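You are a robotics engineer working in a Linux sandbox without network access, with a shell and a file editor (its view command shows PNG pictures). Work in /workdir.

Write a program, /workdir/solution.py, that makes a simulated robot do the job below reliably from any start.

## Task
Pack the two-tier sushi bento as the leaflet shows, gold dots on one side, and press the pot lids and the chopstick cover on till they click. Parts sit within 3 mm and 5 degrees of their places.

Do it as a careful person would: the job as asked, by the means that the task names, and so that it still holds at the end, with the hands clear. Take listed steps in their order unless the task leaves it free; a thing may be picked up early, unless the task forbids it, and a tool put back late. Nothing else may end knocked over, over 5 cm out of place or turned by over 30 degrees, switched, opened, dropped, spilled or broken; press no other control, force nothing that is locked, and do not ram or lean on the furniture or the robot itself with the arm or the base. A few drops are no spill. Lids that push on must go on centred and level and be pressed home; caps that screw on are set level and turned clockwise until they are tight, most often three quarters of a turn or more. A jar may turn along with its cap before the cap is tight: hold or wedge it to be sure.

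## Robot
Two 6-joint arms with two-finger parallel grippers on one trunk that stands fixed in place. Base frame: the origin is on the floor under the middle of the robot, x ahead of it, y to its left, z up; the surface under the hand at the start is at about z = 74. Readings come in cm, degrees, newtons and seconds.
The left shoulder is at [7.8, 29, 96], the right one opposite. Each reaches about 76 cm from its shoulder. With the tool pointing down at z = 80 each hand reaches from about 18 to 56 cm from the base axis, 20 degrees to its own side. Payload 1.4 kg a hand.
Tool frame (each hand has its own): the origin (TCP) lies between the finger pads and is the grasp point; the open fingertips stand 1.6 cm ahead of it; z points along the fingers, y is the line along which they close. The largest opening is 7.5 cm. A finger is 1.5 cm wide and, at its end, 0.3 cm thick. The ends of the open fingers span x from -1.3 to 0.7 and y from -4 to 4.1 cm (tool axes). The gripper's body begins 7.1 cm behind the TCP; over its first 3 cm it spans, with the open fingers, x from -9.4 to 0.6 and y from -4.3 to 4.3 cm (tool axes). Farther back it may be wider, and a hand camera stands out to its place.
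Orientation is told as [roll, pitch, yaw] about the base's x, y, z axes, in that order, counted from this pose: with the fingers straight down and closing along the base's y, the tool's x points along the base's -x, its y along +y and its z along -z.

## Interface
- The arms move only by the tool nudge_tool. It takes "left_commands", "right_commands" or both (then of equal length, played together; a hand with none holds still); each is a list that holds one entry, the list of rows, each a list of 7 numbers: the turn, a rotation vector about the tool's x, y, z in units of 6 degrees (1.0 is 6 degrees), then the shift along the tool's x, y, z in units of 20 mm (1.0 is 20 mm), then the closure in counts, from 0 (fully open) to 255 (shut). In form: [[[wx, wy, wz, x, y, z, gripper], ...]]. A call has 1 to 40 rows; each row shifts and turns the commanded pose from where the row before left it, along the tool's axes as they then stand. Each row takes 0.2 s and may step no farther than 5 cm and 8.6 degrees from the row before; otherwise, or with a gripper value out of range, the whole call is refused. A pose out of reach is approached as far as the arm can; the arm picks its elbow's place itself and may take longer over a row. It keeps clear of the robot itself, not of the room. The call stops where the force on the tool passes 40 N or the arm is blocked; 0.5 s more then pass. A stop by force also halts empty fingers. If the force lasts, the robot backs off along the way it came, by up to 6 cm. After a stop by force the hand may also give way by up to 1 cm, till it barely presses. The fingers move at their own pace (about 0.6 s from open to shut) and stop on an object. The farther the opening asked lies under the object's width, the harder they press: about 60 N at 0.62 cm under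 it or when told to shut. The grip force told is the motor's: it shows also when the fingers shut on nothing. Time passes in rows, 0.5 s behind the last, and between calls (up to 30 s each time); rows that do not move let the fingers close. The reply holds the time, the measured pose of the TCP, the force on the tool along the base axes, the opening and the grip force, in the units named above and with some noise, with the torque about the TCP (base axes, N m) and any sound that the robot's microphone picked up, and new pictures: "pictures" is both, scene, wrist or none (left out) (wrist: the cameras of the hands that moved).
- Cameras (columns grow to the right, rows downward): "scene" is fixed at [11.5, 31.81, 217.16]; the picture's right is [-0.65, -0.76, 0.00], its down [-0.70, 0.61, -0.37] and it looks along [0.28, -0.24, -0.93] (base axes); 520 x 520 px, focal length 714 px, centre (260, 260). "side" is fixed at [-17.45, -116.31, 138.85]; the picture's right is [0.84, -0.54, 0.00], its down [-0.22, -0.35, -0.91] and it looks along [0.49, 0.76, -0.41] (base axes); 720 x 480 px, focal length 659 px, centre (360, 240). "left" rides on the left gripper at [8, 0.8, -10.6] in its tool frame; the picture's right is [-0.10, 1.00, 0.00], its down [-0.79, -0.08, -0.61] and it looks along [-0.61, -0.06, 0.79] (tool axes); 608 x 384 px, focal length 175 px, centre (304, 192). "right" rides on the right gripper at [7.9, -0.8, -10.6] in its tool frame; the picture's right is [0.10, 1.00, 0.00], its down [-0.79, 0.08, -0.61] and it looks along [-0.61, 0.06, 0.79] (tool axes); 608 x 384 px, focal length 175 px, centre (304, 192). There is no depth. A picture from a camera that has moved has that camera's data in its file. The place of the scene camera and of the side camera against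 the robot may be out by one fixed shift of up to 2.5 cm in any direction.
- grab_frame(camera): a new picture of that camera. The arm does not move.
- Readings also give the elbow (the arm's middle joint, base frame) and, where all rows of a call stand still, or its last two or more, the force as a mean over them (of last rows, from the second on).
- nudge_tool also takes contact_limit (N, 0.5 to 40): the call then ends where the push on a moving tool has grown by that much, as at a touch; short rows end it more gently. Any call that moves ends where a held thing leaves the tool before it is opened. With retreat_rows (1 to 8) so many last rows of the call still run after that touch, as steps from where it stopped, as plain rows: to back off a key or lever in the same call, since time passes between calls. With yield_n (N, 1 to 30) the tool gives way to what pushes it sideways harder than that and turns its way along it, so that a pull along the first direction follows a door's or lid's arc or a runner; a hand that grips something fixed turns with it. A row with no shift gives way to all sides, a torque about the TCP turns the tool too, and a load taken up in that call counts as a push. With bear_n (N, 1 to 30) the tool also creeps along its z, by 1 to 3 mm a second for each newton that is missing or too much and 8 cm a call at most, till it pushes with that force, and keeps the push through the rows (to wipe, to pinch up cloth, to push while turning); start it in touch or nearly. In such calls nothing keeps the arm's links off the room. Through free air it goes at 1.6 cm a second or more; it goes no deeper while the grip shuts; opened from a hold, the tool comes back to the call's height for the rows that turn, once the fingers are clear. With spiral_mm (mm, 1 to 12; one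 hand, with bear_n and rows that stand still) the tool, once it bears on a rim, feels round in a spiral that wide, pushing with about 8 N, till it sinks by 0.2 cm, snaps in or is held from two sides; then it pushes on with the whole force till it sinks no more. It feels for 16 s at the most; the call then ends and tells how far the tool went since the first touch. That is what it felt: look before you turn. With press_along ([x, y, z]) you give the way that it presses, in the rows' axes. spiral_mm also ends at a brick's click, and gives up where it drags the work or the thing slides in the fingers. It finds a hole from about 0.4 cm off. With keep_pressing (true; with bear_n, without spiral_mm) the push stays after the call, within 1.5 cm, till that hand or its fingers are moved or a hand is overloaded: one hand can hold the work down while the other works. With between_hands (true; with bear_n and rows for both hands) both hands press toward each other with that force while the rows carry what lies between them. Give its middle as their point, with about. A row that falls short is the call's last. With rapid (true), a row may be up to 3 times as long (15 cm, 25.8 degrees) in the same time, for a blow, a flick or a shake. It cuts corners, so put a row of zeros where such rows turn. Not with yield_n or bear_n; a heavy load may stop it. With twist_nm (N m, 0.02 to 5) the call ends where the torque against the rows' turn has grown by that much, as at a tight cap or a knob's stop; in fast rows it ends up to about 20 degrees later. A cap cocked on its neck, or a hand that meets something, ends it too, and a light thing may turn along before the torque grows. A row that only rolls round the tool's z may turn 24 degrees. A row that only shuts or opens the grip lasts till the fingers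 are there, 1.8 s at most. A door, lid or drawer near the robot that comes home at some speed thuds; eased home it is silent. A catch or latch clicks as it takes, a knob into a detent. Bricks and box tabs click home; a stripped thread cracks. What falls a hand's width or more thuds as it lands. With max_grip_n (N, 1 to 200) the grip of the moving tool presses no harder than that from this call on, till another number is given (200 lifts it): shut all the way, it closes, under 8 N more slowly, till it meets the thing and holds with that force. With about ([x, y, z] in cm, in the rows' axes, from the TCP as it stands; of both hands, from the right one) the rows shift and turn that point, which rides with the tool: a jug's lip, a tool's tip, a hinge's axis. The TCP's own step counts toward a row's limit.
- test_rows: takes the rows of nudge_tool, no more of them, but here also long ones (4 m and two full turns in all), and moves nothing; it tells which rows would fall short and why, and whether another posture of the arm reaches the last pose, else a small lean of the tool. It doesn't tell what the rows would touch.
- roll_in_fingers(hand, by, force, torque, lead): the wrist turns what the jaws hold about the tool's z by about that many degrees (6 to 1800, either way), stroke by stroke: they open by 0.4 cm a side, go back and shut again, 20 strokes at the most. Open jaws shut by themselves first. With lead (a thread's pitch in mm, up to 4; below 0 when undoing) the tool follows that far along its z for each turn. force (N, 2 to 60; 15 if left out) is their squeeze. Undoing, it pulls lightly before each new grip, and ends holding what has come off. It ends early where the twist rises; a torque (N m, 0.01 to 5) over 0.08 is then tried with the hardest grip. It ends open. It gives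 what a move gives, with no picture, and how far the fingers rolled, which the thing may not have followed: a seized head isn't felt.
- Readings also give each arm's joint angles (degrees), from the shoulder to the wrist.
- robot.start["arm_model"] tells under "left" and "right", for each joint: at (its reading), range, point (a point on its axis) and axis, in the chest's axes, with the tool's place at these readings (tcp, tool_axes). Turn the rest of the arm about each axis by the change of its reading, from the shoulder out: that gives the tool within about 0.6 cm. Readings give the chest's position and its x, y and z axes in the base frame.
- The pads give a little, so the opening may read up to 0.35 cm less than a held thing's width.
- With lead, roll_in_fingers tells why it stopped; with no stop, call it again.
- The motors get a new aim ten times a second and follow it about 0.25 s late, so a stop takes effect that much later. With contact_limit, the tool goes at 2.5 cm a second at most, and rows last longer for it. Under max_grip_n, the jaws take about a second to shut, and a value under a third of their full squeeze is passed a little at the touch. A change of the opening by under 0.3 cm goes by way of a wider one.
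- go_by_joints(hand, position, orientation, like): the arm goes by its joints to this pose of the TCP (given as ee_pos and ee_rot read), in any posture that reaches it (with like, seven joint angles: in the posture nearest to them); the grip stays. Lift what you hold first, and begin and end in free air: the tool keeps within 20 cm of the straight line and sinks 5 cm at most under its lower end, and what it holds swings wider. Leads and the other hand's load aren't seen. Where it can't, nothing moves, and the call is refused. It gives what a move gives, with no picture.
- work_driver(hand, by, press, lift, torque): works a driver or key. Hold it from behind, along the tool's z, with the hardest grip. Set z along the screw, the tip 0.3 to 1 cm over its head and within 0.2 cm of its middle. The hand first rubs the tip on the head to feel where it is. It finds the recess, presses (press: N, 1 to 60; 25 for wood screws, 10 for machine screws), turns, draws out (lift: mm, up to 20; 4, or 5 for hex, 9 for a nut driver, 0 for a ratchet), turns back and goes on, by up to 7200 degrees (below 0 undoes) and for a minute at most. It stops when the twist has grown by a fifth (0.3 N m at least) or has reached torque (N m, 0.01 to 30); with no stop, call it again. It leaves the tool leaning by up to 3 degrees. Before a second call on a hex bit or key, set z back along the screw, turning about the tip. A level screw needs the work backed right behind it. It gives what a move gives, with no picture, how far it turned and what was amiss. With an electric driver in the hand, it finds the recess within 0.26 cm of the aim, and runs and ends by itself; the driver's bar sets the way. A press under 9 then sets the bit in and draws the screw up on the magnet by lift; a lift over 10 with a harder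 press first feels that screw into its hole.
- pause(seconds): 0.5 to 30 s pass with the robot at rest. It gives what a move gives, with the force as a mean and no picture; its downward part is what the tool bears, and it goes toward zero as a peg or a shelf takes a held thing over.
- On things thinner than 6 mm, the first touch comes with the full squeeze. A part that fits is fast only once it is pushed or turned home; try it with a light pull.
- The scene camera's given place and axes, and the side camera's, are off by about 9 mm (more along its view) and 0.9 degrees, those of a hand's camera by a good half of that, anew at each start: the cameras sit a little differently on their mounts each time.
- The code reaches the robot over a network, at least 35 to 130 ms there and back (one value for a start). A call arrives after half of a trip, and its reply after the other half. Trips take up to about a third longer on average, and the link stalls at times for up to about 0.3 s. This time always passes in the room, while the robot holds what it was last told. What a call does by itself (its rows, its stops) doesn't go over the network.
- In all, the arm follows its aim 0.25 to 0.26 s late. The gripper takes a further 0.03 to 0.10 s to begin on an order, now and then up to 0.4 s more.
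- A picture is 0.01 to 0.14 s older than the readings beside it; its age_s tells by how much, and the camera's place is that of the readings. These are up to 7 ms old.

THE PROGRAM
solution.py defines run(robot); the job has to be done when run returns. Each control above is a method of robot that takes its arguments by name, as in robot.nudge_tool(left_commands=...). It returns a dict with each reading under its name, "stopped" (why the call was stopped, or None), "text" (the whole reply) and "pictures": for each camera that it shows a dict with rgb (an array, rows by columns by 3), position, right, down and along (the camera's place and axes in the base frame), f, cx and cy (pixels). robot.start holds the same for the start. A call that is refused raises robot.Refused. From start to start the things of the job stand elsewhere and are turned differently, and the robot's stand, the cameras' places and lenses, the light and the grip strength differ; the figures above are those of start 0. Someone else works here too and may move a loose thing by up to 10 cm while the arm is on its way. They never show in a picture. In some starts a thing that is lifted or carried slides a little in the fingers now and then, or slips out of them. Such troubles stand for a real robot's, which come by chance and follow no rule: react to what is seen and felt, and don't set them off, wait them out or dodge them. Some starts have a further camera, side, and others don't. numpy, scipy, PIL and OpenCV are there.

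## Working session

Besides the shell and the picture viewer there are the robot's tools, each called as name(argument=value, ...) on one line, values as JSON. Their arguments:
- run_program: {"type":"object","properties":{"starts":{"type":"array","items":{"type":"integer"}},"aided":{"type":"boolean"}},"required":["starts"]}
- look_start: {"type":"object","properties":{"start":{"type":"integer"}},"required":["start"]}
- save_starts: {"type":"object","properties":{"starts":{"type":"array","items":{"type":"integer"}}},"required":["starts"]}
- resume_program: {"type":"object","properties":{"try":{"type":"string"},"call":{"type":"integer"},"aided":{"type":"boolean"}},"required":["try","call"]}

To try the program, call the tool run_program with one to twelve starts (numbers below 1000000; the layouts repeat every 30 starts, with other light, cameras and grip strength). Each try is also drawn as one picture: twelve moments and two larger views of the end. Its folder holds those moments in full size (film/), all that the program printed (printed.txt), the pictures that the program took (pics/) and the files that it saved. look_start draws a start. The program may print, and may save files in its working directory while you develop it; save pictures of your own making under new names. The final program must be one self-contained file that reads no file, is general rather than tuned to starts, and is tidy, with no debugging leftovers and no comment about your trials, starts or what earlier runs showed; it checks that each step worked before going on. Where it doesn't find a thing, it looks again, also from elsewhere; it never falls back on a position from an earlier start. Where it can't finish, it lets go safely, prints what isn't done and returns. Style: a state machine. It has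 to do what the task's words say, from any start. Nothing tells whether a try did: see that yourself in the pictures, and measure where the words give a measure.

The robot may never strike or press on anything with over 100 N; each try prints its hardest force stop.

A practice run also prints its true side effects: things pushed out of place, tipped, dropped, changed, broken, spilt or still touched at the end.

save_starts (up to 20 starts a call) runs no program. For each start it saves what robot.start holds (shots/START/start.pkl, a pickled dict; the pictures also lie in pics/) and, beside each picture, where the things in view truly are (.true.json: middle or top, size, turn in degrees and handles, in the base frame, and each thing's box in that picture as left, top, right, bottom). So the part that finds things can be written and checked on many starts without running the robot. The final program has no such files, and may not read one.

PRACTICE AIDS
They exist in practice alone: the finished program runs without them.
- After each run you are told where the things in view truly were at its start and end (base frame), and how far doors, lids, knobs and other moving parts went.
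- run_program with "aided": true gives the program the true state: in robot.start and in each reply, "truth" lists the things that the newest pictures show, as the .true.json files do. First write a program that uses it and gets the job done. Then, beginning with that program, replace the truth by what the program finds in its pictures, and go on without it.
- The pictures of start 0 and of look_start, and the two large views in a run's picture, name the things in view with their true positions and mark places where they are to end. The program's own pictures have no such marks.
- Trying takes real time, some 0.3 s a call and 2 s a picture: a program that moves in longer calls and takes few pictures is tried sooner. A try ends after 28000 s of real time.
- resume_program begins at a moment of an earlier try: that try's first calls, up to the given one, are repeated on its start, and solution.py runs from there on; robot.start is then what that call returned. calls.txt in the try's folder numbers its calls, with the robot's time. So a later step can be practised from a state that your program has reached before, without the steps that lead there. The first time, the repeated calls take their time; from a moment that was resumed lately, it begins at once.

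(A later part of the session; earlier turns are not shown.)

```bash
cd /workdir && cat m/f_sight.py m/g_space.py
```

```text
# ------------------------------------------------------------------------- keeping track by sight

def rest_spread(kind):
    """How well the pose of a part is known that was found lying about; food may lie on a mat or on its edge."""
    if kind in (*MAKI.values(), ROLL, BALL):
        return spread(0.5, 0.3, 8, 8)
    if kind in (DIVIDER, CHOPSTICK):
        return spread(0.5, 0.1, 1.5, 4)
    return spread(0.5, 0.03, 0.2, 4)


def rest_height(kind):
    return TABLE + {DIVIDER: 0.4, CHOPSTICK: 1.2}.get(kind, 0.3 if kind in (*MAKI.values(), ROLL, BALL) else 0.0)


def measure(model, view, camera, part, members=None):
    """Fits the outlines of a part, or of some that move with it, and tells how surprising the result is."""
    relative, _, prior = model.relation(part, camera)
    doubt = math.sqrt(np.trace(prior[:3, :3]) / 2)
    blur = doubt * view.focal / norm(relative[:3, 3])
    starts, view.pose, pose = [np.zeros(6)], camera.world(), part.world()
    if blur > 4 and lean_of(pose) < 25:
        turned = min(3 * math.sqrt(prior[5, 5]) / DEG, part.kind.period / 2)
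        yaws = yaw_of(pose) + np.linspace(-turned, turned, 1 + 2 * int(turned * part.kind.radius / 40))
        rivals = [other for other in model.parts if other.kind is part.kind and other is not part]
        reach = min([3 * doubt] + [norm(other.world()[:2, 3] - pose[:2, 3]) / 2 for other in rivals])
        hit = search([view], part.kind, pose[2, 3], pose[:2, 3] - reach, pose[:2, 3] + reach,
                     yaws if len(yaws) > 1 else [yaw_of(pose)])[0]
        if hit.score > 0.25:
            found = upright(hit.x, hit.y, pose[2, 3], hit.yaw) @ turn('z', -yaw_of(pose)) @ shift(*-pose[:3, 3]) @ pose
            starts.append(step_of(inverse(pose) @ found))
    fits = [model.fit(view, camera, part, members or [part], start, (9, 6, 4, 3, 2) if blur > 2 else (5, 3, 2))
            for start in starts]
    fit = max(fits, key=lambda fit: fit.share * math.sqrt(fit.seen))
    surprise = fit.step @ np.linalg.solve(prior, fit.step)
    log('    match', part, fit.seen, '%.2f' % fit.share, 'chi %.0f' % surprise, 'blur %.1f' % blur, fit.step * [1, 1, 1, 57, 57, 57])  #D
    return fit, surprise


def match(model, view, camera, part, least=0.5, most=25, members=None):
    """Corrects the model by a part's outlines in a view, if at least this share of them is found, with at
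    most this surprise. Tells whether that is so, or gives None if too little of them is in sight."""
    fit, surprise = measure(model, view, camera, part, members)
    if fit.seen < 15:
        return None
    if fit.share < least or surprise > most:
        return False
    model.absorb(part, camera, fit)
    read_mark(model, view, camera, part)
    return True


def follow(model, view, camera, part, sizes=(0.4, 1.5, 4.0), least=0.6):
    """Finds a part again that has been pushed, with all that rides on it, or has slid in the fingers."""
    held, members = isinstance(part.parent, Tool), part.family()
    top = max(members, key=lambda each: (each.kind.large, each.world()[2, 3])) if part.kind.large else part
    for size in sizes:
        covariance = model.covariance.copy()
        lean = min(10 * size, 15) if held or not part.kind.large else 2 if part.parent else 0
        model.loosen(part, spread(size, size if held else 0.3 if lean else 0, lean, 25 * size / part.kind.radius))
        if match(model, view, camera, top, least + 0.03 * size, members=members):
            return True
        model.covariance = covariance
    return False


def track(model, view, camera, part):
    """Like match, but allows that the part, or the stack that it belongs to, has moved."""
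    result = match(model, view, camera, part)
    if result is False and part.base() is not part and follow(model, view, camera, part.base()):
        result = match(model, view, camera, part)
    return follow(model, view, camera, part) if result is False else result


def track_held(model, view, camera, part):
    """Like track, for a part in the camera's own hand: the same sight again tells nothing new."""
    covariance = model.covariance.copy()
    model.loosen(part, spread(0.03, 0.1, 1.0, 0.6))
    fit, surprise = measure(model, view, camera, part)
    relative = inverse(camera.world()) @ part.world()
    before, after = (place(pose, part.kind.body.corners) for pose in (relative, relative @ pose_of(fit.step)))
    moved = np.median(norm(view.pixels(after) - view.pixels(before)))
    found = fit.seen >= 15 and fit.share > 0.5 and surprise < 25
    if found and moved > 0.5:
        model.absorb(part, camera, fit)
    else:
        model.covariance = covariance
    if found:
        read_mark(model, view, camera, part)
        return True
    return None if fit.seen < 15 else follow(model, view, camera, part, (0.4, 1.5))


def notice(model, view, camera, part):
    """Uses a part that happens to be in sight, but only where its outlines are plain."""
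    fit, surprise = measure(model, view, camera, part)
    if fit.seen >= 15 and fit.share > 0.75:
        if surprise < 10:
            model.absorb(part, camera, fit)
            read_mark(model, view, camera, part)
        else:
            follow(model, view, camera, part, (0.4,), 0.75)


def read_mark(model, view, camera, part):
    """Gathers evidence on which way round a part lies, and turns it in the model if need be."""
    view.pose = camera.world()
    if part.kind.mark:
        part.facing += mark_shown(model, view, part, 0) - mark_shown(model, view, part, 180)
    elif part.kind is CHOPSTICK:
        part.facing += read_ends(model, view, camera, part)
    if part.facing < 0:
        part.spin(180)
        part.facing *= -1


def mark_shown(model, view, part, angle):
    """From 1 if the mark shows where the part, so turned, would have it, to -1 if it does not; 0 if that is not in sight."""
    mark, pose = part.kind.mark, part.world() @ turn('z', angle)
    points = place(pose, mark.points)
    sight, pixels = view.pose[:3, 3] - points.mean(0), view.project(points)[None]
    sharp = sight @ pose[:3, :3] @ mark.facing / norm(sight) ** 2 * view.focal > 3
    if sharp and sample(view.clear, pixels).min() > 0.99 and model.visible(part, view.pose[:3, 3], points).all():
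        return np.clip(sample(view.shows(mark.colours), pixels).mean() * 3 - 1, -1, 1)
    return 0.0


def read_ends(model, view, camera, part):
    """Finds the ends of a chopstick from its width along its line. Tells how sure it is that the tip
    is where the model has it: from 1 to -1."""
    along, across, shifts = np.arange(-130, 131) / 10, np.arange(-17, 18) / 20, np.arange(-35, 36) / 10
    points = place(part.world(), np.stack(np.broadcast_arrays(along[:, None], across, 0.45), -1))
    pixels = view.project(points)
    seen = (sample(view.clear, pixels).min(1) > 0.99) & model.visible(part, view.pose[:3, 3], points[:, 17] + 0.15 * UP)
    seen &= norm(pixels[:, -1] - pixels[:, 0]) > 10
    light = np.exp(cv2.blur(sample(view.yellowness(), pixels), (1, 3)))
    ground = np.where(across < 0, light[:, :5].mean(1, keepdims=True), light[:, -5:].mean(1, keepdims=True))
    peak = light[:, 14:21].max(1, keepdims=True)
    ridge = (peak > 1.12 * ground).all(1)
    seen &= ridge | (peak < 1.12 * ground).all(1)
    body = ridge & seen & (np.abs(along) < 6)
    if body.sum() < 20:
        return 0.0
    width = ridge * np.clip((light - ground) / np.maximum(peak - ground, 1), 0, 1)[:, 5:-5].sum(1)
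    shapes = np.interp(np.array([1, -1])[:, None, None] * (along - shifts[:, None]), (-8.5, 5.6, 8.5), (1, 1, 0.5), 0, 0)
    costs = np.minimum(np.abs(width / np.median(width[body]) - shapes), 0.5) @ seen / 10
    sense, best = np.unravel_index(costs.argmin(), costs.shape)
    log('    ends', sense, shifts[best], '%.2f %.2f %.2f/%.2f' % (*costs.min(1), costs[:, np.abs(shifts - shifts[best]) > 0.55].min(), seen.sum() / 110))  #D
    if costs[:, np.abs(shifts - shifts[best]) > 0.55].min() < costs.min() + 0.15 or costs.min() > seen.sum() / 110:
        return 0.0
    if abs(shifts[best]) > 0.25:
        model.loosen(part, np.r_[2 * abs(shifts[best]), np.zeros(5)])
        model.absorb(part, camera, Fit(np.r_[shifts[best], np.zeros(5)], np.diag([25.0, 0, 0, 0, 0, 0]), 0, 0))
    return np.clip((costs[1].min() - costs[0].min()) * 3, -1, 1)


# -------------------------------------------------------------------------------- the work space

SHELF_BOX = box((-20, 16), (-45, 45), (TABLE, 88))
SHELF = Body([SHELF_BOX])
WHOLE_TABLE = np.array([16.0, -95.0]), np.array([90.0, 50.0])
SWEEP = [(26, -65), (44, -66), (60, -55), (28, -35), (48, -25), (28, -5), (46, 0), (64, 5), (28, 20), (48, 22)]


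class Workspace:
    """The table with its parts, the arms and the cameras: looks, finds things and finds ways."""

    def __init__(self, robot):
        self.robot, self.model = robot, Model()
        self.arms = self.right, self.left = Arm(robot, self.model, 'right'), Arm(robot, self.model, 'left')
        picture = robot.start['pictures']['scene']
        self.overhead = Node(self.model, None, camera_pose(picture), spread(1.8, 2.0, 1.0, 1.0))
        self.overhead_gain = colour_gain([picture])
        self.scene, self.recent, self.mistakes, self.spots = None, [], [], []

    # Room to move

    def gaps(self, body, pose, reach, ignore=(), hollows=True):
        """The gaps, up to reach, between a body at this pose and the things about it, with or
        without their hollows, and its height over the table."""
        corners = place(pose, body.corners)
        low, high = corners.min(0) - reach, corners.max(0) + reach
        gaps = [SHELF.gap(body, pose, reach)]
        for part in self.model.parts:
            at, margin = part.world(), 1.5 if part.kind is LEAFLET else 0.0
            near = (np.maximum(low - at[:3, 3], at[:3, 3] - high) < part.kind.radius + part.kind.height).all()
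            if near and part not in ignore and not isinstance(part.parent, Tool):
                other = part.kind.body if hollows else part.kind.hull
                gaps.append(other.gap(body, inverse(at) @ pose, reach + margin) - margin)
        return np.array(gaps), low[2] + reach - TABLE

    def room(self, arm, pose, reach):
        """How much room, up to reach, the hand and what it holds have with the tool at this pose.
        The height over the table counts half, as unknown things may lie there."""
        bodies = [(hand_body(round(max(arm.width, arm.opening), 1)), pose)]
        if arm.held:
            bodies.append((arm.held.kind.hull, pose @ arm.held.pose))
        gaps = [self.gaps(body, at, reach, hollows=False) for body, at in bodies]
        return min(min(between.min(), (above - 0.6) / 2) for between, above in gaps)

    def hover(self, arm, pose, least=3.0):
        """The lowest pose above this one that has room all round."""
        for height in np.arange(least, 14, 0.5):
            if self.room(arm, shift(z=height) @ pose, 1.4) >= 1.3:
                break
        return shift(z=height) @ pose

    def lift(self, arm):
        """Takes the hand straight up till it has room."""
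        if self.room(arm, arm.pose(), 1.2) < 1.1:
            arm.slide(self.hover(arm, arm.pose(), 0.5), 0.7)

    def route(self, arm, end):
        """Joint angles by way of which the arm gets through free air to these. The farther it is
        from the start and from the end, the more room it keeps."""
        start = arm.tool.angles
        ends = [arm.tool.pose_at(q) for q in (start, end)]
        rooms = [self.room(arm, pose, 3.0) - 0.3 for pose in ends]

        def free(q, growth):
            pose = arm.tool.pose_at(q)
            needs = [room + growth * (miss(pose, near)[0] + miss(pose, near)[2] / 8) for room, near in zip(rooms, ends)]
            return self.room(arm, pose, 2.6) >= min(2.5, *needs)

        for growth, pull, rise in product((0.3, 0.0), (0, 15, 30), (0, 2, 4, 7, 10, 14, 18)):
            height = min(pose[2, 3] for pose in ends) + rise
            above = [within_range(arm.tool.angles_for(shift(z=max(height - pose[2, 3], 0)) @ pose)) for pose in ends]
            middle = within_range((above[0] + above[1]) / 2 + pull * np.array([0, -1, 1.2, -0.2, 0, 0]))
            way = [start, above[0], middle, above[1], end]
            between = (q for a, b in zip(way, way[1:]) for q in np.linspace(a, b, 2 + int(np.abs(b - a).max() / 2))[1:])
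            if all(free(q, growth) for q in between):
                log('  route', growth, pull, rise)  #D
                return way[1:]
        raise Trouble(f'no free way for the {arm.side} arm')

    def travel(self, arm, pose):
        for other in self.arms:
            if other is not arm:
                self.park(other)
        self.lift(arm)
        arm.swing(self.route(arm, within_range(arm.tool.angles_for(pose))))

    def park(self, arm, angles=None):
        angles = REST[arm.side] if angles is None else angles
        if np.abs(arm.tool.angles - angles).max() > 5:
            self.lift(arm)
            arm.swing(self.route(arm, angles))

    # Looking

    def look(self, arm, *wanted):
        return self.observe(arm, arm.picture(), [part for part in wanted if part])

    def observe(self, arm, picture, wanted):
        """Corrects the model by the parts near a hand's camera, the wanted ones first. Tells for
        each of those what track tells."""
        view, model = arm.view(picture), self.model
        for part in {*wanted, *(each.base() for each in wanted)} - {arm.held}:
            model.loosen(part, spread(0.03, 0, 0, 0.2))
        results = [(track_held if part is arm.held else track)(model, view, arm.camera, part) for part in wanted]
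        for part in model.parts:
            middle = place(inverse(arm.camera.world()), part.world()[None, :3, 3])[0]
            near = middle[2] > 0 and norm(middle) < 18 + 1.5 * part.kind.radius
            if near and part.kind.outlines and part not in wanted and part is not arm.held:
                notice(model, view, arm.camera, part)
        view.pose = arm.camera.world()
        self.recent = self.recent[-5:] + [view]
        snap(self, view, arm.camera, wanted, results)  #D
        return results

    def viewpoint(self, arm, point, distance, spin=0.0, side=0.0, heading=None):
        """A pose from which the hand's camera sees a point from about this far; with a heading, from straight above."""
        bearing, best = (arm.bearing(point), 0) if heading is None else (heading, -15)
        choices = [(farther, tilt) for farther in (0, 3, 6, 10, 15, 22, 30) for tilt in (0, 12, 24, 36, 48, -8, -15, -30)]
        for farther, tilt in sorted(choices, key=lambda choice: choice[0] + ((choice[1] - best) / 15) ** 2):
            sight = (distance + farther) * np.array([0.26, 0, -0.97]) + [-8, 0, 10.6]
            pose = upright(*point, bearing) @ turn('y', -tilt) @ turn('x', side) @ turn('z', spin) @ DOWN @ shift(*sight)
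            hidden = SHELF_BOX.hides((pose @ arm.camera.pose)[:3, 3], point[None], 2.0)[0] and point[0] > 18
            if np.isfinite(strain(arm.tool.angles_for(pose))) and not hidden and self.room(arm, pose, 3.0) >= 2.4:
                return pose
        return None

    def nearest_arm(self, point):
        return min(self.arms, key=lambda arm: norm(point[:2] - arm.foot))

    def look_from_above(self):
        for arm in self.arms:
            self.park(arm, ASIDE)
        picture = self.robot.grab_frame(camera='scene')['pictures']['scene']
        self.scene = View(picture, self.overhead_gain, self.overhead.world())

    def calibrate(self, arm, part, kinds):
        """Learns an arm's errors, and its camera's mount and colours, from views of a large part;
        they also tell which of these kinds it is."""
        shots = []
        for distance, spin, side in ((27, 0, 0), (25, 30, 8), (22, 70, 0), (20, 15, -10), (23, -30, 8), (21, -70, 0),
                                     (19, -15, -8), (25, 0, 15)):
            pose = self.viewpoint(arm, part.world()[:3, 3] + 2 * UP, distance, spin, side)
            if pose is not None:
                self.travel(arm, pose)
                shots.append((arm.picture(), arm.reply))
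        if len(shots) < 4:
            raise Trouble(f'the {arm.side} camera cannot get near the {part}')
        self.learn(arm, part, kinds, shots)

    def learn(self, arm, part, kinds, shots):
        self.model.loosen(part, spread(3, 0, 0, 5))
        pictures = [picture for picture, _ in shots]
        arm.gain = colour_gain(pictures)
        if not fit_fingers(self.model, pictures, arm.gain, arm.camera, arm.width):
            raise Trouble(f'the {arm.side} camera does not see its fingers')
        results = {kind: [] for kind in kinds}
        for picture, reply in shots:
            arm.take(reply)
            for part.kind in kinds:
                results[part.kind].append(measure(self.model, arm.view(picture), arm.camera, part))
        scores = {kind: np.mean([fit.share / (1 + surprise / 25) for fit, surprise in results[kind]]) for kind in kinds}
        part.kind = max(kinds, key=scores.get)
        log('scores', arm.side, [(kind.name, round(score, 2)) for kind, score in scores.items()])  #D
        if scores[part.kind] < 0.4:
            raise Trouble(f'the {arm.side} camera does not make out the {part}')
        steps = np.array([fit.step for fit, _ in results[part.kind]]) / spread(1, 1, 3, 3)
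        for k in np.argsort(norm(steps - np.median(steps, 0))):
            arm.take(shots[k][1])
            view = arm.view(pictures[k])
            track(self.model, view, arm.camera, part)
            view.pose = arm.camera.world()
            self.recent = self.recent[-7:] + [view]
            snap(self, view, arm.camera, [part], [])  #D
        arm.take(shots[-1][1])
        log('errors', arm.side, arm.tool.errors)  #D

    # Finding things

    def candidates(self, kind, views, count=1):
        """The best places for a part of this kind in what the known parts leave free of the views."""
        self.scene.pose = self.overhead.world()
        yaws = np.arange(-125, -54, 2.5) if kind is LEAFLET else np.arange(0, 180, 3) if kind.radius > 6 else None
        low, high = WHOLE_TABLE[0] + 0.7 * kind.radius, WHOLE_TABLE[1] - (0, 1.5 * kind.radius)
        return search([view.without(self.model.parts) for view in views], kind, rest_height(kind), low, high, yaws, count)

    def add(self, kind, hit):
        log('found', kind.name, np.array(hit))  #D
        return Part(self.model, kind, upright(hit.x, hit.y, rest_height(kind), hit.yaw),
                    rest_spread(kind) + spread(2.5 if kind.large else 0.5, 0, 0, 0))

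    def register(self, part):
        """Corrects the overhead camera and a large part by each other."""
        track(self.model, self.scene, self.overhead, part)

    def lose(self, part):
        self.model.parts.remove(part)

    def find(self, kind, count, views):
        """Adds up to so many parts of a kind to the model."""
        return [self.add(kind, hit) for hit in self.candidates(kind, views, count) if hit.score > 0.15]

    def confirm(self, part):
        """Makes sure of a part by a close look, or else takes it out of the model."""
        try:
            found = self.identify(part)
        except Trouble:
            found = False
        if not found:
            self.mistakes.append(part.kind)
            self.lose(part)
        return found

    def refresh(self, kinds):
        """Brings the model up to date from above; kinds lists the parts that should lie about."""
        self.look_from_above()
        for part in [part for part in self.model.parts if part.parent is None and part.kind.outlines]:
            x, y, z = part.world()[:3, 3]
            if part.kind.large:
                self.register(part)
            elif part.kind is not CHOPSTICK and search([self.scene], part.kind, z, (x - 1, y - 1), (x + 1, y + 1))[0].score < 0.1:
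                self.lose(part)
        self.complete(kinds)

    def complete(self, kinds):
        """Adds the parts of these kinds that the model lacks and that show from above, unless that view has misled twice."""
        for kind in sorted(dict.fromkeys(kinds), key=lambda kind: kind is CHOPSTICK):
            lacking = kinds.count(kind) - sum(part.kind is kind for part in self.model.parts)
            if lacking > 0 and self.mistakes.count(kind) < 2:
                self.find(kind, lacking, [self.scene])

    def sweep(self):
        """Gives views of the whole table: one from above, then some through the hands' cameras."""
        self.look_from_above()
        yield self.scene
        for point in np.c_[SWEEP, np.full(len(SWEEP), TABLE)]:
            arm = self.nearest_arm(point)
            pose = self.viewpoint(arm, point, 26)
            if pose is not None:
                self.travel(arm, pose)
                self.look(arm)
                yield self.recent[-1]

    def seek(self, kind):
        """Searches the table for one more part of a kind, and makes sure of it by a close look."""
        hits, wrong = [hit for view in self.sweep() for hit in self.candidates(kind, [view], 2)], []
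        for hit in sorted(hits, reverse=True):
            if hit.score > 0.15 and len(wrong) < 6 and all(math.dist(hit[1:3], spot) > 2 for spot in wrong):
                part = self.add(kind, hit)
                if self.confirm(part):
                    return part
                wrong.append(hit[1:3])
        return None

    def oversee(self, part, host):
        """Looks into a tier from over its middle, so that its whole rim shows, and tells whether a part is seen in it."""
        point = (host.world() @ shift(z=host.kind.height))[:3, 3]
        arm = self.nearest_arm(point)
        self.lift(arm)
        arm.opening = WIDEST
        pose = self.viewpoint(arm, point, 17, heading=wrap(yaw_of(host.world()) + 90, 180))
        if pose is None:
            return self.identify(part, host)
        self.travel(arm, pose)
        return self.look(arm, host, part)[1] or self.identify(part, host)

    def identify(self, part, host=None):
        """Takes a close look at a part, from both sides if that is needed to tell which way round it lies."""
        for side, spin in ((0, 0), (1, 0), (-1, 0), (1, 40), (-1, -40), (1, -40), (-1, 40)):
            point = place(part.world(), np.array([[0, side * part.kind.radius, part.kind.height / 2]]))[0]
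            arm = self.nearest_arm(point)
            self.lift(arm)
            if not arm.held:
                arm.opening = WIDEST
            pose = self.viewpoint(arm, point, 15 + part.kind.height, spin)
            if pose is None:
                continue
            self.travel(arm, pose)
            seen = self.look(arm, host, part)[-1]
            if seen is False:
                return False
            if seen and (part.facing > 0.9 or not (part.kind.mark or part.kind is CHOPSTICK)):
                return True
        return False

    def free_spots(self, part, seat):
        """Poses on bare table in which a part can be set down on its way to a seat, if possible
        with bare table behind them for a low hand, and away from the spots that have given trouble."""
        self.look_from_above()
        xs, ys = (np.arange(a, b, 0.5, np.float32) for a, b in zip(*WHOLE_TABLE))
        bare = ground_map([self.scene], ('table', 'sheen'), [TABLE], xs, ys)[0]
        bare = (cv2.medianBlur(bare, 3) > 0.5).astype(np.uint8)
        inside, plans = np.zeros_like(bare), []
        for other in self.model.parts:
            plans.append(((place(other.world(), other.kind.body.corners)[:, :2] - WHOLE_TABLE[0]) * 2).astype(np.int32))
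            cv2.fillConvexPoly(bare, cv2.convexHull(plans[-1]), int(other is part))
        cv2.fillConvexPoly(inside, cv2.convexHull(np.vstack(plans)), 1)
        room, clear = (cv2.distanceTransform(area, cv2.DIST_L2, 5) / 2 for area in (bare * inside, bare))
        grid = np.stack(np.meshgrid(xs, ys), -1)
        feet = [self.nearest_arm(pose[:3, 3]).foot for pose in (part.world(), seat)]
        cost = np.maximum(*(np.abs(norm(grid - foot) - 42) for foot in feet)) + 4 * np.maximum(part.kind.radius + 3 - room, 0)
        back = (feet[0] - grid) / norm(feet[0] - grid)[..., None]
        for behind in (12, 16):
            cost += 3 * np.maximum(4 - sample(clear, (grid + behind * back - WHOLE_TABLE[0]) * 2), 0)
        for spot in self.spots:
            cost[norm(grid - spot) < 4] += 30
        cost[room < part.kind.radius + 0.8] = np.inf
        spots = []
        for _ in range(4):
            spot = grid.reshape(-1, 2)[cost.argmin()]
            if np.isfinite(cost.min()):
                spots += [upright(*spot, TABLE, yaw) for yaw in np.arange(0, part.kind.period or 1, 30)]
            cost[norm(grid - spot) < 5] = np.inf
        return spots

    # Holding

    def take_hold(self, arm, part, grasp):
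        """Fixes a part to a hand whose fingers have shut on it and so have centred it."""
        part.spin(yaw_of(inverse(part.world()) @ nearest_turn(part.kind.period, part.world(), arm.pose() @ inverse(grasp.pose))))
        self.model.hand_over(part, arm.tool)
        part.pose = pose_of(step_of(part.pose @ grasp.pose) * [1, 0, 1, 0, 1, 0]) @ inverse(grasp.pose)
        self.model.loosen(part, spread(0.06, 0.06, 1.5, 1.5))
        arm.held = part

    def let_go(self, arm, host):
        """Opens the fingers as far as there is room, and takes them straight up."""
        part = arm.held
        arm.ease()
        if host:
            self.model.hand_over(part, host)
            self.model.loosen(part, spread(0.15, 0.1, 1.5, 2))
            arm.held = None
        else:
            self.drop(arm, rest_height(part.kind), rest_spread(part.kind))
        for opening in np.minimum(arm.width + np.array([2.0, 1.6, 1.2, 0.8]), WIDEST):
            if self.gaps(hand_body(round(opening, 1)), arm.pose(), 0.5, (part,))[0].min() > 0.35:
                break
        arm.open(opening)
        arm.rise(2.0)
        self.lift(arm)

    def drop(self, arm, floor, sigma):
        """Takes a part that has left the fingers to lie somewhere under them, at about this height."""
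        part, arm.held = arm.held, None
        pose = part.world()
        part.put(None, upright(*pose[:2, 3], floor, yaw_of(pose)), sigma)

    # Planning

    def poke(self, arm, point):
        """The steepest pose in easy reach that has the fingertips at this point."""
        pitches = np.array([8, 15, 22, 30, 38, 46])
        tools = upright(*point, arm.bearing(point)) @ turn('y', -pitches) @ DOWN @ shift(z=-FINGERTIP)
        return tools[np.argmin(strain(arm.tool.angles_for(shift(z=2) @ tools)) + (pitches / 20) ** 2)]

    def effort(self, arm, part, pose, grasp, spare, limit=np.inf):
        """The least cost, and the tool's pose for it, of holding a part so at this pose, in any
        turn that leaves the part as it is. spare is how much wider than the part the fingers open."""
        tools = pose @ part.kind.turns @ grasp.pose
        costs = (strain(arm.tool.angles_for(tools)) + strain(arm.tool.angles_for(shift(z=3.0) @ tools))) / 2
        ignore = () if np.allclose(pose, part.world()) and not grasp.rough else (part,)
        best = limit, None
        for k in np.argsort(costs):
            if costs[k] >= best[0]:
                break
            tool = shift(z=spare / 2 * abs(tools[k, 2, 1])) @ tools[k]
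            gaps, above = self.gaps(hand_body(round(min(grasp.width + spare, WIDEST), 1)), tool, 0.6, ignore)
            cost = costs[k] + 4 * np.square(1 - gaps / 0.6).sum()
            if gaps.min() > 0.08 and above > (-0.2 if grasp.rough else 0.08) and cost < best[0]:
                best = cost, tools[k]
        return best if best[1] is not None else (np.inf, None)

    def best_grasp(self, arm, part, start, end, final, limit=np.inf):
        """The cost and the grasp with which an arm best takes a part from one pose, or from where it lies, to
        another. For the final move the hand should be steep, as its camera then sees best where the part goes."""
        best = limit, None
        for grasp in part.kind.grasps:
            cost = grasp.cost
            if final:
                cost += np.inf if grasp.rough else (max(lean_of(grasp.pose @ DOWN) - 15, 0) / 10) ** 2
            for at, held, spare in ((grasp.basis(part) if start is None else start, grasp.reaching(), 1.6), (end, grasp, 0.8)):
                if cost < best[0]:
                    cost += self.effort(arm, part, at, held, spare, best[0] - cost)[0]
            if cost < best[0]:
                best = cost, grasp
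        return best if best[1] else (np.inf, None)

    def drag_pose(self, arm, part):
        """The tool's pose with its shut fingers on a far part."""
        for drag in part.kind.drags:
            point = drag.basis(part)[:3, 3]
            tool = self.effort(arm, part, upright(*point, arm.bearing(point)), drag, 0)[1]
            if tool is not None:
                return tool
        raise Trouble(f'the {part} is out of reach')
```

```bash
cd /workdir && cat m/b_parts.py; cat feas.py; cat dev.py; cat x_short.py x_skip.py
```

```text
# ---------------------------------------------------------------------------------------- parts

# An outline is a solid whose silhouette shows these colours inside, between two heights; a picture's
# edges may lie off it by about so many pixels. With facing, it shows to that side only.
Outline = namedtuple('Outline', 'solid colours low high bias facing', defaults=(-99, 99, 0.2, None))
# A patch is a piece of a part's ground plan, less a hole, that shows these colours at these
# heights (or, if not wanted, does not).
Patch = namedtuple('Patch', 'colours heights area hole wanted', defaults=(None, True))
# A mark is some points that show these colours, unless the part is turned round; they face this way.
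Mark = namedtuple('Mark', 'colours points facing')

WIDEST, FINGERTIP = 7.5, 1.6
# The hand's pitch, and how far it leans aside to keep clear of something as it takes a part.
SLANTS = [(pitch, 0) for pitch in (15, 5, 25, -5, 33, 40, 46, 50, -15, -25, -35)] + [(5, -7), (5, 7), (5, -12), (5, 12)]


class Grasp(namedtuple('Grasp', 'pose width cost rough lean', defaults=(False, 0))):
    """The tool's pose in the frame of the held part, the part's width there and how unwelcome the grasp
    is. A rough one only serves to bring the part nearer; with no width, the shut fingers drag it by its top."""

    def reaching(self):
        """The grasp as it is before the fingers shut and right the part."""
        return self._replace(pose=self.pose @ turn('x', self.lean))

    def basis(self, part):
        """The pose of a part that the grasp goes by: a rough one takes a leaning part as if it stood level."""
        pose, half = part.world(), part.kind.height / 2
        return upright(*(pose @ shift(z=half))[:3, 3], yaw_of(pose)) @ shift(z=-half) if self.rough else pose


def pinches(width, headings, points, cost=0.0):
    """The grasps with the fingertips 1 cm past one of the points, the first of which is the best. The
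    hand's heading is across the line along which it closes."""
    return [Grasp(upright(*point, heading) @ turn('y', -pitch) @ DOWN @ shift(z=1 - FINGERTIP), width,
                  cost + 0.08 * math.dist(point, points[0]) ** 2 + ((pitch - 12) / 28) ** 2 + abs(lean), False, lean)
            for point in points for heading in headings for pitch, lean in SLANTS]


def stretch(width, tips, pitch, cost, spin=0, swivel=0):
    """A rough grasp with the hand held low and its fingertips at this point, for the end of the arm's reach."""
    pose = shift(*tips) @ turn('y', -pitch) @ turn('z', spin) @ turn('y', swivel) @ DOWN @ shift(z=-FINGERTIP)
    return Grasp(pose, width, cost, True)


def round_grasps(width, height):
    far = [(0.5, 1.15, 52, 3), (0.4, 1.6, 55, 4)]
    return pinches(width, [0], [(0, 0, height)]) + [stretch(width, (x, 0, z), pitch, cost) for x, z, pitch, cost in far]


def drags(height, spots):
    """The ways to lay the fingertips on a part, so far beyond its middle; the first spot is the best."""
    return [stretch(0, (x, 0, height + 0.25), pitch, spots[0] - x + pitch / 10, spin)
            for x in spots for pitch in range(52, 77, 4) for spin in (-90, 90)]


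class Kind:
    """What a part looks like and how it is held. Its origin is the middle of its underside; period is
    the turn that leaves it as it was, 0 for a round part; squeeze is the grip force for it."""

    def __init__(self, name, period, blocks, outlines, patches, grasps=(), squeeze=15, mark=None, drags=()):
        self.name, self.period, self.blocks, self.outlines, self.patches = name, period, blocks, outlines, patches
        self.grasps, self.drags = (sorted(ways, key=lambda grasp: grasp.cost) for ways in (grasps, drags))
        self.squeeze, self.mark = squeeze, mark
        self.body = Body(blocks)
        self.hull = Body([Solid(self.body.corners)])
        self.plan = self.body.corners[ConvexHull(self.body.corners[:, :2]).vertices, :2]
        self.radius, self.height = norm(self.plan).max(), self.body.high[2]
        self.large = self.radius > 9 and np.ptp(self.plan[:, 1]) > 3
        self.turns = turn('z', np.arange(0, 360, period or 15))


def nearest_turn(period, seat, pose):
    """The seat, turned by whole periods to be as near as may be to the pose."""
    angle = yaw_of(inverse(seat) @ pose)
    return seat @ turn('z', angle - wrap(angle, period) if period else angle)


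BLACK, RED, WOOD = ('black', 'glare'), ('red', 'pink'), ('table', 'bamboo', 'rice')
RICE, WRAP = ('rice', 'cream', 'bamboo', 'white'), ('cream', 'rice', 'bamboo', 'carrot', 'avocado')
TIER_PLAN = rounded(rectangle(19.8, 13.3), 0.1, 8)
WALL, FLOOR, FOOT, TIER_HEIGHT = 0.25, 0.4, 0.6, 4.2
SLOT_X, CELL_X, ROW_Y = 3.25, 6.5, 2.8
PLATE_TOP, CRADLE_BED, CRADLE_Y = 1.0, 1.65, 1.15


def plain(colours, plan, heights):
    """The patches of a part of one colour."""
    return [Patch(colours, heights, plan), Patch(colours, heights, rounded(plan, 1.2), rounded(plan, 0.2), False)]


def tier_kind(name, colours, base, slots):
    top, middle = base + TIER_HEIGHT, base + TIER_HEIGHT / 2 + 0.05
    blocks = [prism(rectangle(20, WALL, y=side * (6.75 - WALL / 2)), base, top) for side in (-1, 1)]
    blocks += [prism(rectangle(WALL, 13.5, x=side * (10 - WALL / 2)), base, top) for side in (-1, 1)]
    blocks.append(prism(rectangle(19.3, 12.8), 0, base + FLOOR))
    blocks += [prism(rectangle(0.9, 0.6, x, y), base, base + 3.2) for x in slots for y in (-6.25, 6.25)]
    side = shift(0, -6.75, middle) @ turn('x', 90)
    outlines = [Outline(prism(rounded(rectangle(19.7, 13.2), 0.1, 8), base, top - 0.08), colours, top - 0.15),
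                Outline(moved(prism(circle(0.87), 0, 0.06), side), ('gold',), facing=side[:3, 2])]
    if colours is RED:
        outlines.append(Outline(prism(rounded(rectangle(19.5, 13.0), 0.15, 8), base, top), RED, high=base + 0.1, bias=1.0))
    grasps = []
    for sign in (-1, 1):
        grasps += pinches(WALL, (0, 180), [(x, sign * 6.62, top - 1) for x in (0, -2, 2, -5, 5, -7, 7)])
        grasps += pinches(WALL, (90, 270), [(sign * 9.87, y, top - 1) for y in (0, -2, 2, -4, 4)], 0.5)
    dot = Mark(('gold',), place(side, np.c_[circle(0.4, corners=8), np.zeros(8)]), side[:3, 2])
    return Kind(name, 360, blocks, outlines, plain(colours, TIER_PLAN, (base, top)), grasps, 45, dot)


def lid_kind():
    plate = prism(TIER_PLAN, FOOT, PLATE_TOP)
    blocks = [plate, prism(rectangle(19.3, 12.8), 0, FOOT)]
    for side in (-1, 1):
        blocks.append(prism(rectangle(0.3, 4.0, x=side * 8.9), PLATE_TOP, 2.5))
        blocks += [prism(rectangle(1.4, width, side * 6.0, y), PLATE_TOP, 2.5)
                   for y, width in ((-1.85, 0.3), (0, 1.2), (1.85, 0.3))]
    grasps = pinches(4.0, [180], [(6.0, 0, 2.2)]) + pinches(0.3, (90, 270), [(8.9, 0, 2.2)], 0.5)
    return Kind('lid', 180, blocks, [Outline(plate, BLACK, PLATE_TOP - 0.1)], plain(BLACK, TIER_PLAN, (PLATE_TOP,)),
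                grasps, 45)


def cover_kind():
    plan = rectangle(19, 4.7)
    body = prism(plan, 0, 1.8)
    grasps = pinches(4.7, [0], [(x, 0, 1.5) for x in (0, -2, 2, -4, 4, -6, 6)])
    outlines = [Outline(body, RED, 1.7), Outline(body, RED, high=0.1, bias=0.7)]
    return Kind('chopstick cover', 180, [body], outlines, plain(RED, plan, (0, 1.8)), grasps, 25)


def divider_kind():
    plan = rectangle(12.5, 0.3)
    body = prism(plan, 0, 3.1)
    patches = [Patch(('green',), (1.3, 2.7), plan)]
    grasps = pinches(0.3, [0], [(x, 0, 2.4) for x in (0, -2, 2, -4, 4)])
    return Kind('divider', 180, [body], [Outline(body, ('green',))], patches, grasps, 45)


def maki_kind(filling):
    outlines = [Outline(prism(circle(1.7), 2.64, 2.65), RICE), Outline(prism(circle(1.8), 0, 2.6), ('nori',), high=2.4)]
    patches = [Patch((filling,), (2.6,), circle(0.45)), Patch(RICE, (2.6,), circle(1.5), circle(0.95))]
    return Kind(filling + ' maki', 0, [prism(circle(1.8, corners=12), 0, 2.6)], outlines, patches,
                round_grasps(3.6, 1.8), 8, drags=drags(2.6, (1.3, 0.9, 0.5)))


def roll_kind():
    section = circle(1, corners=16) * [1.68, 1.48]
    levels = [(section * scale, side * y) for side in (-1, 1) for y, scale in ((4.2, 1), (4.5, 0.8))]
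    body = moved(layers(*levels), shift(z=1.5) @ turn('x', 90))
    grasps = pinches(3.4, [90], [(0, y, 1.6) for y in (0, -1.5, 1.5, -3, 3)])
    for pitch, past, cost in ((20, 0.7, 2), (33, 0.4, 3), (44, 0.12, 5), (53, -0.1, 8)):
        grasps += [stretch(3.3, (past * math.sin(pitch * DEG), y, 1.5 - past * math.cos(pitch * DEG)), pitch,
                           cost + abs(y) / 2 + abs(swivel) / 30, spin, swivel)
                   for y in (0, -2, 2) for spin in (-90, 90) for swivel in (0, -15, 15)]
    return Kind('rice paper roll', 180, [body], [Outline(body, WRAP)], plain(WRAP, rectangle(3.0, 8.6), (1.8,)),
                grasps, 8, drags=drags(3.0, (1.5, 0.8)))


def ball_kind():
    corners = [[-1.6, -1.5], [1.6, -1.5], [0, 1.5]]
    plan, face, band = rounded(corners, 0.9), rounded(corners, 0.65), rectangle(1.8, 2.0, y=-1.4)
    body = layers((face, 0), (plan, 0.3), (plan, 2.3), (face, 2.6))
    outlines = [Outline(body, ('rice', 'cream'), 0.5), Outline(prism(band, 2.6, 2.62), ('nori', 'black'))]
    patches = [Patch(RICE, (2.6,), face, rounded(band, 0.2)), Patch(('nori', 'black'), (2.6,), rectangle(1.4, 1.5, y=-1.3))]
    grasps = pinches(4.8, (0, 180), [(0, 0, 1.8)])
    for side in (-1, 1):
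        grasps += pinches(4.65, (side * 62, side * 62 + 180), [(side * 0.35, -0.84, 1.8)], 0.5)
    return Kind('rice ball', 360, [prism(rounded(corners, 0.9, 8), 0, 2.6)], outlines, patches, grasps, 8)


def chopstick_kind():
    plan = np.array([[-8.5, -0.3], [5.6, -0.3], [8.5, -0.13], [8.5, 0.13], [5.6, 0.3], [-8.5, 0.3]])
    grasps = [grasp for z, cost in ((0.95, 0), (1.3, 1.5))
              for grasp in pinches(0.6, (0, 180), [(x, 0, z) for x in (0, -1, 1)], cost)]
    return Kind('chopstick', 360, [prism(plan, 0, 0.6)], [Outline(prism(plan, 0.59, 0.6), WOOD)],
                plain(WOOD, plan, (0.6,)), grasps, 20)


def pot_kind(name, side, top):
    """The sauce is glossy, so that its colour is sure only from above."""
    plan = circle(1.68)
    outlines = [Outline(prism(plan, 0, 2.2), side, high=2.1), Outline(prism(circle(1.64), 2.18, 2.19), (), bias=0.4)]
    return Kind(name, 0, [prism(circle(1.68, corners=12), 0, 2.2)], outlines, plain(top, plan, (2.2,)),
                round_grasps(3.36, 1.9), drags=drags(2.2, (2.2,)))


def pot_lid_kind():
    plan = circle(1.95)
    return Kind('pot lid', 0, [prism(circle(1.95, corners=12), 0, 1.1)], [Outline(prism(plan, 0, 1.1), ('white',), 0.5)],
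                plain(('white',), plan, (1.1,)), pinches(3.9, [0], [(0, 0, 1.3)]), 25)


def leaflet_kind():
    """The leaflet leans back on a prop; only its margins are plain white."""
    def strip(colours, length, width, x, up, wanted=True):
        return Patch(colours, (max(up, 0) * 0.866,), rectangle(length, width, x, up * 0.5 - 7.5), None, wanted)

    body = Solid(np.array([[x, y, z] for x in (-21.3, 21.3) for y, z in ((-7.5, 0), (7.5, 26.5), (9, 0))]))
    patches = [strip(('white',), 41, 0.5, 0, up) for up in (0.8, 29.2)] + [strip(('white',), 41, 1.0, 0, -2.5, False)]
    patches += [strip(('white',), 1.5, 2.0, x, 4, False) for x in (-23, 23)]
    return Kind('leaflet', 360, [body], [], patches)


BLACK_TIER = tier_kind('black tier', BLACK, 0, (-SLOT_X, SLOT_X))
RED_TIER = tier_kind('red tier', RED, FOOT, (SLOT_X,))
LID, COVER, DIVIDER, CHOPSTICK, LEAFLET = lid_kind(), cover_kind(), divider_kind(), chopstick_kind(), leaflet_kind()
MAKI = {filling: maki_kind(filling) for filling in ('carrot', 'avocado', 'cabbage')}
ROLL, BALL, POT_LID = roll_kind(), ball_kind(), pot_lid_kind()
CHILLI_POT = pot_kind('chilli pot', ('chilli',), RED + ('chilli',))
PEANUT_POT = pot_kind('peanut pot', ('gold',), ('gold',))


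# ------------------------------------------------------------------------------------- the hand

# The edges of a finger as its camera sees them, with y counted outward from the gripping face.
FINGER_BACK = np.array([[0.6, 0.26, 1.62], [0.61, 0.75, -1.19], [0.62, 2.2, -4.66]])
FINGER_FACE = np.array([[0.05, 0.02, 1.52], [-0.52, 0.04, 1.52], [-1.75, 0.02, 0.08], [-4.48, 0.21, -2.88]])


@lru_cache(maxsize=None)
def hand_body(opening):
    """The fingers, the gripper, the wrist and the camera, in the tool's frame."""
    sections = [(-0.55, 0.27, 1.6), (-2.9, 0.75, -1.2), (-6.0, 2.2, -4.7), (-8.0, 2.6, -7.0)]
    blocks = []
    for side in (-1, 1):
        levels = [(rectangle(0.6 - x, thick, (0.6 + x) / 2, side * (opening + thick) / 2), z) for x, thick, z in sections]
        blocks += [layers(*levels[:2]), layers(*levels[1:])]
    half = max(4.3, opening / 2 + 2.6)
    blocks += [box((-9.4, 0.9), (-half, half), (-10.1, -6.9)), prism(circle(3.5, -4.4, corners=6), -17, -10),
               prism(circle(6.5, -4.4, corners=6), -27, -16),
               layers((rectangle(1.6, 4.0, 8.3), -9.9), (rectangle(3.4, 4.0, 8.7), -11.3), (rectangle(11, 4.0, 4.5), -13.6))]
    return Body(blocks)
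from lib import *
import lib
lib.log=lambda *a:None
class R: pass
def world(n):
    r=R(); r.start=load(n); sp=Workspace(r); 
    seen=set(); T={}
    for m in (n,n+30):
        try: tt=truth(m)
        except Exception: continue
        if m==n or len(tt or [])>len(best): best=tt
    for t in best:
        k=TK.get(t['name'])
        if k is None: continue
        Part(sp.model,k,upright(*t['centre'][:2],t['foot_top_z'][0] if t['tilt']<3 else 74.3,t['yaw']),rest_spread(k))
    return sp
if __name__=='__main__':
  import sys
  for n in map(int,sys.argv[1:]):
    sp=world(n); P=sp.model.parts; get=lambda k:[p for p in P if p.kind is k]
    B=get(BLACK_TIER)[0].world(); Rr=B@shift(z=3.6); t0=time.time()
    steps=[(DIVIDER,B@upright(-3.25,0,.3,90)),(DIVIDER,B@upright(3.25,0,.3,90))]+[(MAKI[f],B@shift(x,y,.3)) for f,x in zip(MAKI,(-6.5,0,6.5)) for y in(2.8,-2.8)]+[(RED_TIER,Rr),(DIVIDER,Rr@upright(3.25,0,.9,90)),(CHILLI_POT,Rr@shift(6.5,2.8,.9)),(PEANUT_POT,Rr@shift(6.5,-2.8,.9)),(ROLL,Rr@shift(-6.3,0,.9)),(BALL,Rr@shift(-.6,0,.9)),(LID,Rr@shift(z=4.2))]
    done=[]; s=''
    for k,seat in steps:
        c=[p for p in get(k) if p not in done]
        if not c: s+=' %s:?'%k.name[:3]; continue
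        p=min(c,key=lambda p:norm(p.pose[:2,3]-seat[:2,3])); done.append(p)
        r=[sp.best_grasp(a,p,p.world(),seat,True)[0] for a in sp.arms]
        if min(r)<20: s+=' %s:%s%.0f'%(k.name[:3],'RL'[int(np.argmin(r))],min(r))
        else:
            r=[sp.best_grasp(a,p,p.world(),p.world(),False)[0] for a in sp.arms]
            s+=' %s:%s'%(k.name[:3],'XXX' if min(r)>30 else '~'+'rl'[int(np.argmin(r))]+'%.0f'%min(r))
        p.pose=seat
    print(n,'%.0f'%yaw_of(B),s,'%.0fs'%(time.time()-t0),flush=True)


# ---- development only
import pickle, time, os
np.set_printoptions(suppress=True, linewidth=220, precision=2)
DEV = dict(n=0, calls=0, file=None, replies=[], t0=time.time(), snap=True, truth={})
def log(*a):
    if DEV['file'] is None: DEV['file'] = open('log.txt', 'w')
    print('%4d' % DEV['calls'], *a, file=DEV['file'], flush=True)
TNAME = {'black tier': 'black bento tier', 'red tier': 'red bento tier', 'divider': 'bento divider', 'lid': 'bento lid', 'chilli pot': 'chilli sauce pot', 'peanut pot': 'peanut sauce pot'}
def true_pose(p):
    c = [t for t in DEV['truth'] if t['name'] == TNAME.get(p.kind.name, p.kind.name)]
    if not c: return None
    m = place(p.world(), np.array([[0, 0, p.kind.height / 2]]))[0]
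    t = min(c, key=lambda t: norm(np.array(t['centre']) - m))
    return t, m
def compare(space, wanted):
    if not DEV['truth']: return
    e = []
    for p in wanted:
        r = true_pose(p)
        if r: e.append((p, r[1] - r[0]['centre'], wrap(yaw_of(p.world()) - r[0]['yaw'], p.kind.period or 1e-6), lean_of(p.world()), r[0]['tilt']))
    for p, d, y, l, t in e: log('    TRUTH', p, d, 'yaw %.1f lean %.1f/%d' % (y, l, t), *(['rel', d - e[1][1]] if len(e) > 1 and p is e[0][0] else []))
def snap(space, view, camera, wanted, results):
    DEV['n'] += 1
    log('  snap', DEV['n'], [str(p) for p in wanted], results)
    compare(space, wanted)
    if not DEV['snap']: return
    s = 2; model = space.model; view.pose = camera.world()
    im = cv2.resize((255 * (np.clip(view.rgb, 0, 255) / 255) ** .8).astype(np.uint8), None, fx=s, fy=s, interpolation=cv2.INTER_CUBIC)
    for p in model.parts:
        rel = inverse(view.pose) @ p.world()
        if view.focal < 400 and norm(rel[:3, 3]) > 45: continue
        for o in p.kind.outlines or [Outline(p.kind.blocks[0], ())]:
            P, A = outline_points(view, o, rel)
            if len(P) < 3: continue
            P = P[model.visible(p, view.pose[:3, 3], place(p.world(), P))]; X = place(rel, P)
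            for u in np.clip((view.pixels(X[X[:, 2] > 2]) + .5) * s - .5, -9999, 9999): cv2.circle(im, (int(u[0] * 16), int(u[1] * 16)), 8, (0, 255, 255), -1, cv2.LINE_AA, 4)
    cv2.putText(im, '%d c%d %s %s' % (DEV['n'], DEV['calls'], [str(p) for p in wanted], results), (4, 24), 0, .8, (255, 255, 0), 2)
    cv2.imwrite('s%03d.jpg' % DEV['n'], im[..., ::-1], [cv2.IMWRITE_JPEG_QUALITY, 82])
class Recorder:
    def __init__(s, robot): s.robot = robot; s.Refused = robot.Refused; s.start = robot.start; s.keep('start', {}, robot.start)
    def keep(s, name, args, o):
        o['call'] = DEV['calls']
        for p in (o.get('pictures') or {}).values(): p['call'] = DEV['calls']
        DEV['replies'].append((name, args, dict(o, pictures={c: dict(p, rgb=None) for c, p in (o.get('pictures') or {}).items()})))
        if o.get('truth'): DEV['truth'] = o['truth']['things'] if isinstance(o['truth'], dict) else o['truth']
        extra = [l for l in o['text'].split('\n') if l.split(':')[0] not in o and 'joints allow' not in l and 'pics/' not in l and 'picture' not in l[:30]] if name != 'start' else []
        odd = {k: v for k, v in o.items() if k not in s.start and k not in ('truth', 'taken', 'call', 'stops so far') and 'mean force' not in k and 'joints allow' not in k}
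        if extra or o['stopped'] or odd: log('REPLY', o['stopped'], extra, odd)
    def __getattr__(s, name):
        def call(**args):
            DEV['calls'] += 1; o = getattr(s.robot, name)(**args); s.keep(name, args, o); return o
        return call
import sys, types, traceback, io
ALL_KINDS = {k.name: k for k in [BLACK_TIER, RED_TIER, LID, COVER, DIVIDER, CHOPSTICK, LEAFLET, ROLL, BALL, CHILLI_POT, PEANUT_POT, POT_LID, *MAKI.values()]}
class Keeper(pickle.Pickler):
    def persistent_id(s, o):
        if isinstance(o, Kind): return 'K' + o.name
        if isinstance(o, Recorder): return 'R'
        if isinstance(o, type) and globals().get(o.__name__) is o and o.__module__ == Part.__module__: return 'C' + o.__name__
class Loader(pickle.Unpickler):
    def persistent_load(s, i): return ALL_KINDS[i[1:]] if i[0] == 'K' else DEV['robot'] if i == 'R' else globals()[i[1:]]
View.__getstate__ = lambda s: dict(s.__dict__, maps={})
Workspace.__getstate__ = lambda s: dict(s.__dict__, recent=[], scene=None)
Arm.__getstate__ = lambda s: dict(s.__dict__, reply=dict(s.reply, pictures=None))
def checkpoint(job, state):
    log('STATE', state.name, len(job.placed), job.part, 'real %.0f' % (time.time() - DEV['t0']))
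    if state.name != 'SURVEY':
        with open('k%04d_%s.pkl' % (DEV['calls'], state.name), 'wb') as f: Keeper(f).dump((job, state.name, DEV['calls']))
    return hook(job, state) if 'hook' in globals() else state
DEV['events'] = []; DEV['parts'] = []
def coded(o):
    if isinstance(o, Part): return ('P', [n for n in o.model.nodes if isinstance(n, Part)].index(o))
    if isinstance(o, Arm): return ('A', o.side)
    if isinstance(o, Kind): return ('K', o.name)
    if isinstance(o, (Hit, Grasp)): return (type(o).__name__, tuple(o))
    if isinstance(o, dict): return ('pic' if 'rgb' in o else 'reply', o['call'])
    if isinstance(o, (list, tuple)): return ('L', [coded(x) for x in o])
    return ('V', o)
def recorded(name):
    f = getattr(Workspace, name)
    def g(s, *a):
        if name != 'drop' or sys._getframe(1).f_code.co_name != 'let_go': DEV['events'].append((DEV['calls'], name, [coded(x) for x in a]))
        return f(s, *a)
    setattr(Workspace, name, g)
for name in ('observe', 'learn', 'add', 'register', 'lose', 'take_hold', 'let_go', 'drop'): recorded(name)
_run = run
def run(robot):
    DEV['robot'] = rec = Recorder(robot)
    try:
        if 'RESUME' in globals():
            job, name, DEV['calls'] = Loader(open(RESUME, 'rb')).load()
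            job.space.scene = View(dict(rgb=np.zeros((520, 520, 3)), f=700, cx=260, cy=260), 1, np.eye(4))
            job.run(State[name])
        else: _run(rec)
    except Exception:
        log(traceback.format_exc()); print('CRASH', traceback.format_exc()[-200:])
    finally:
        log('real time', time.time() - DEV['t0'], 'cpu', time.process_time())
        if DEV['snap'] is True: pickle.dump(DEV['replies'], open('replies.pkl', 'wb')); pickle.dump(DEV['events'], open('events.pkl', 'wb'))
PATIENCE = 4


def hook(job, state):
    if state.name == 'CHOOSE' and not any(job.placed):
        for i in range(8): job.placed[i] = True
    if state.name == 'FINISH' and not all(job.placed) and not any(a.held for a in job.space.arms) and not job.step.kind.large:
        log('SKIP', job.step.kind.name); job.placed[job.index] = job.part or True
        return State.CHOOSE
    return state
```

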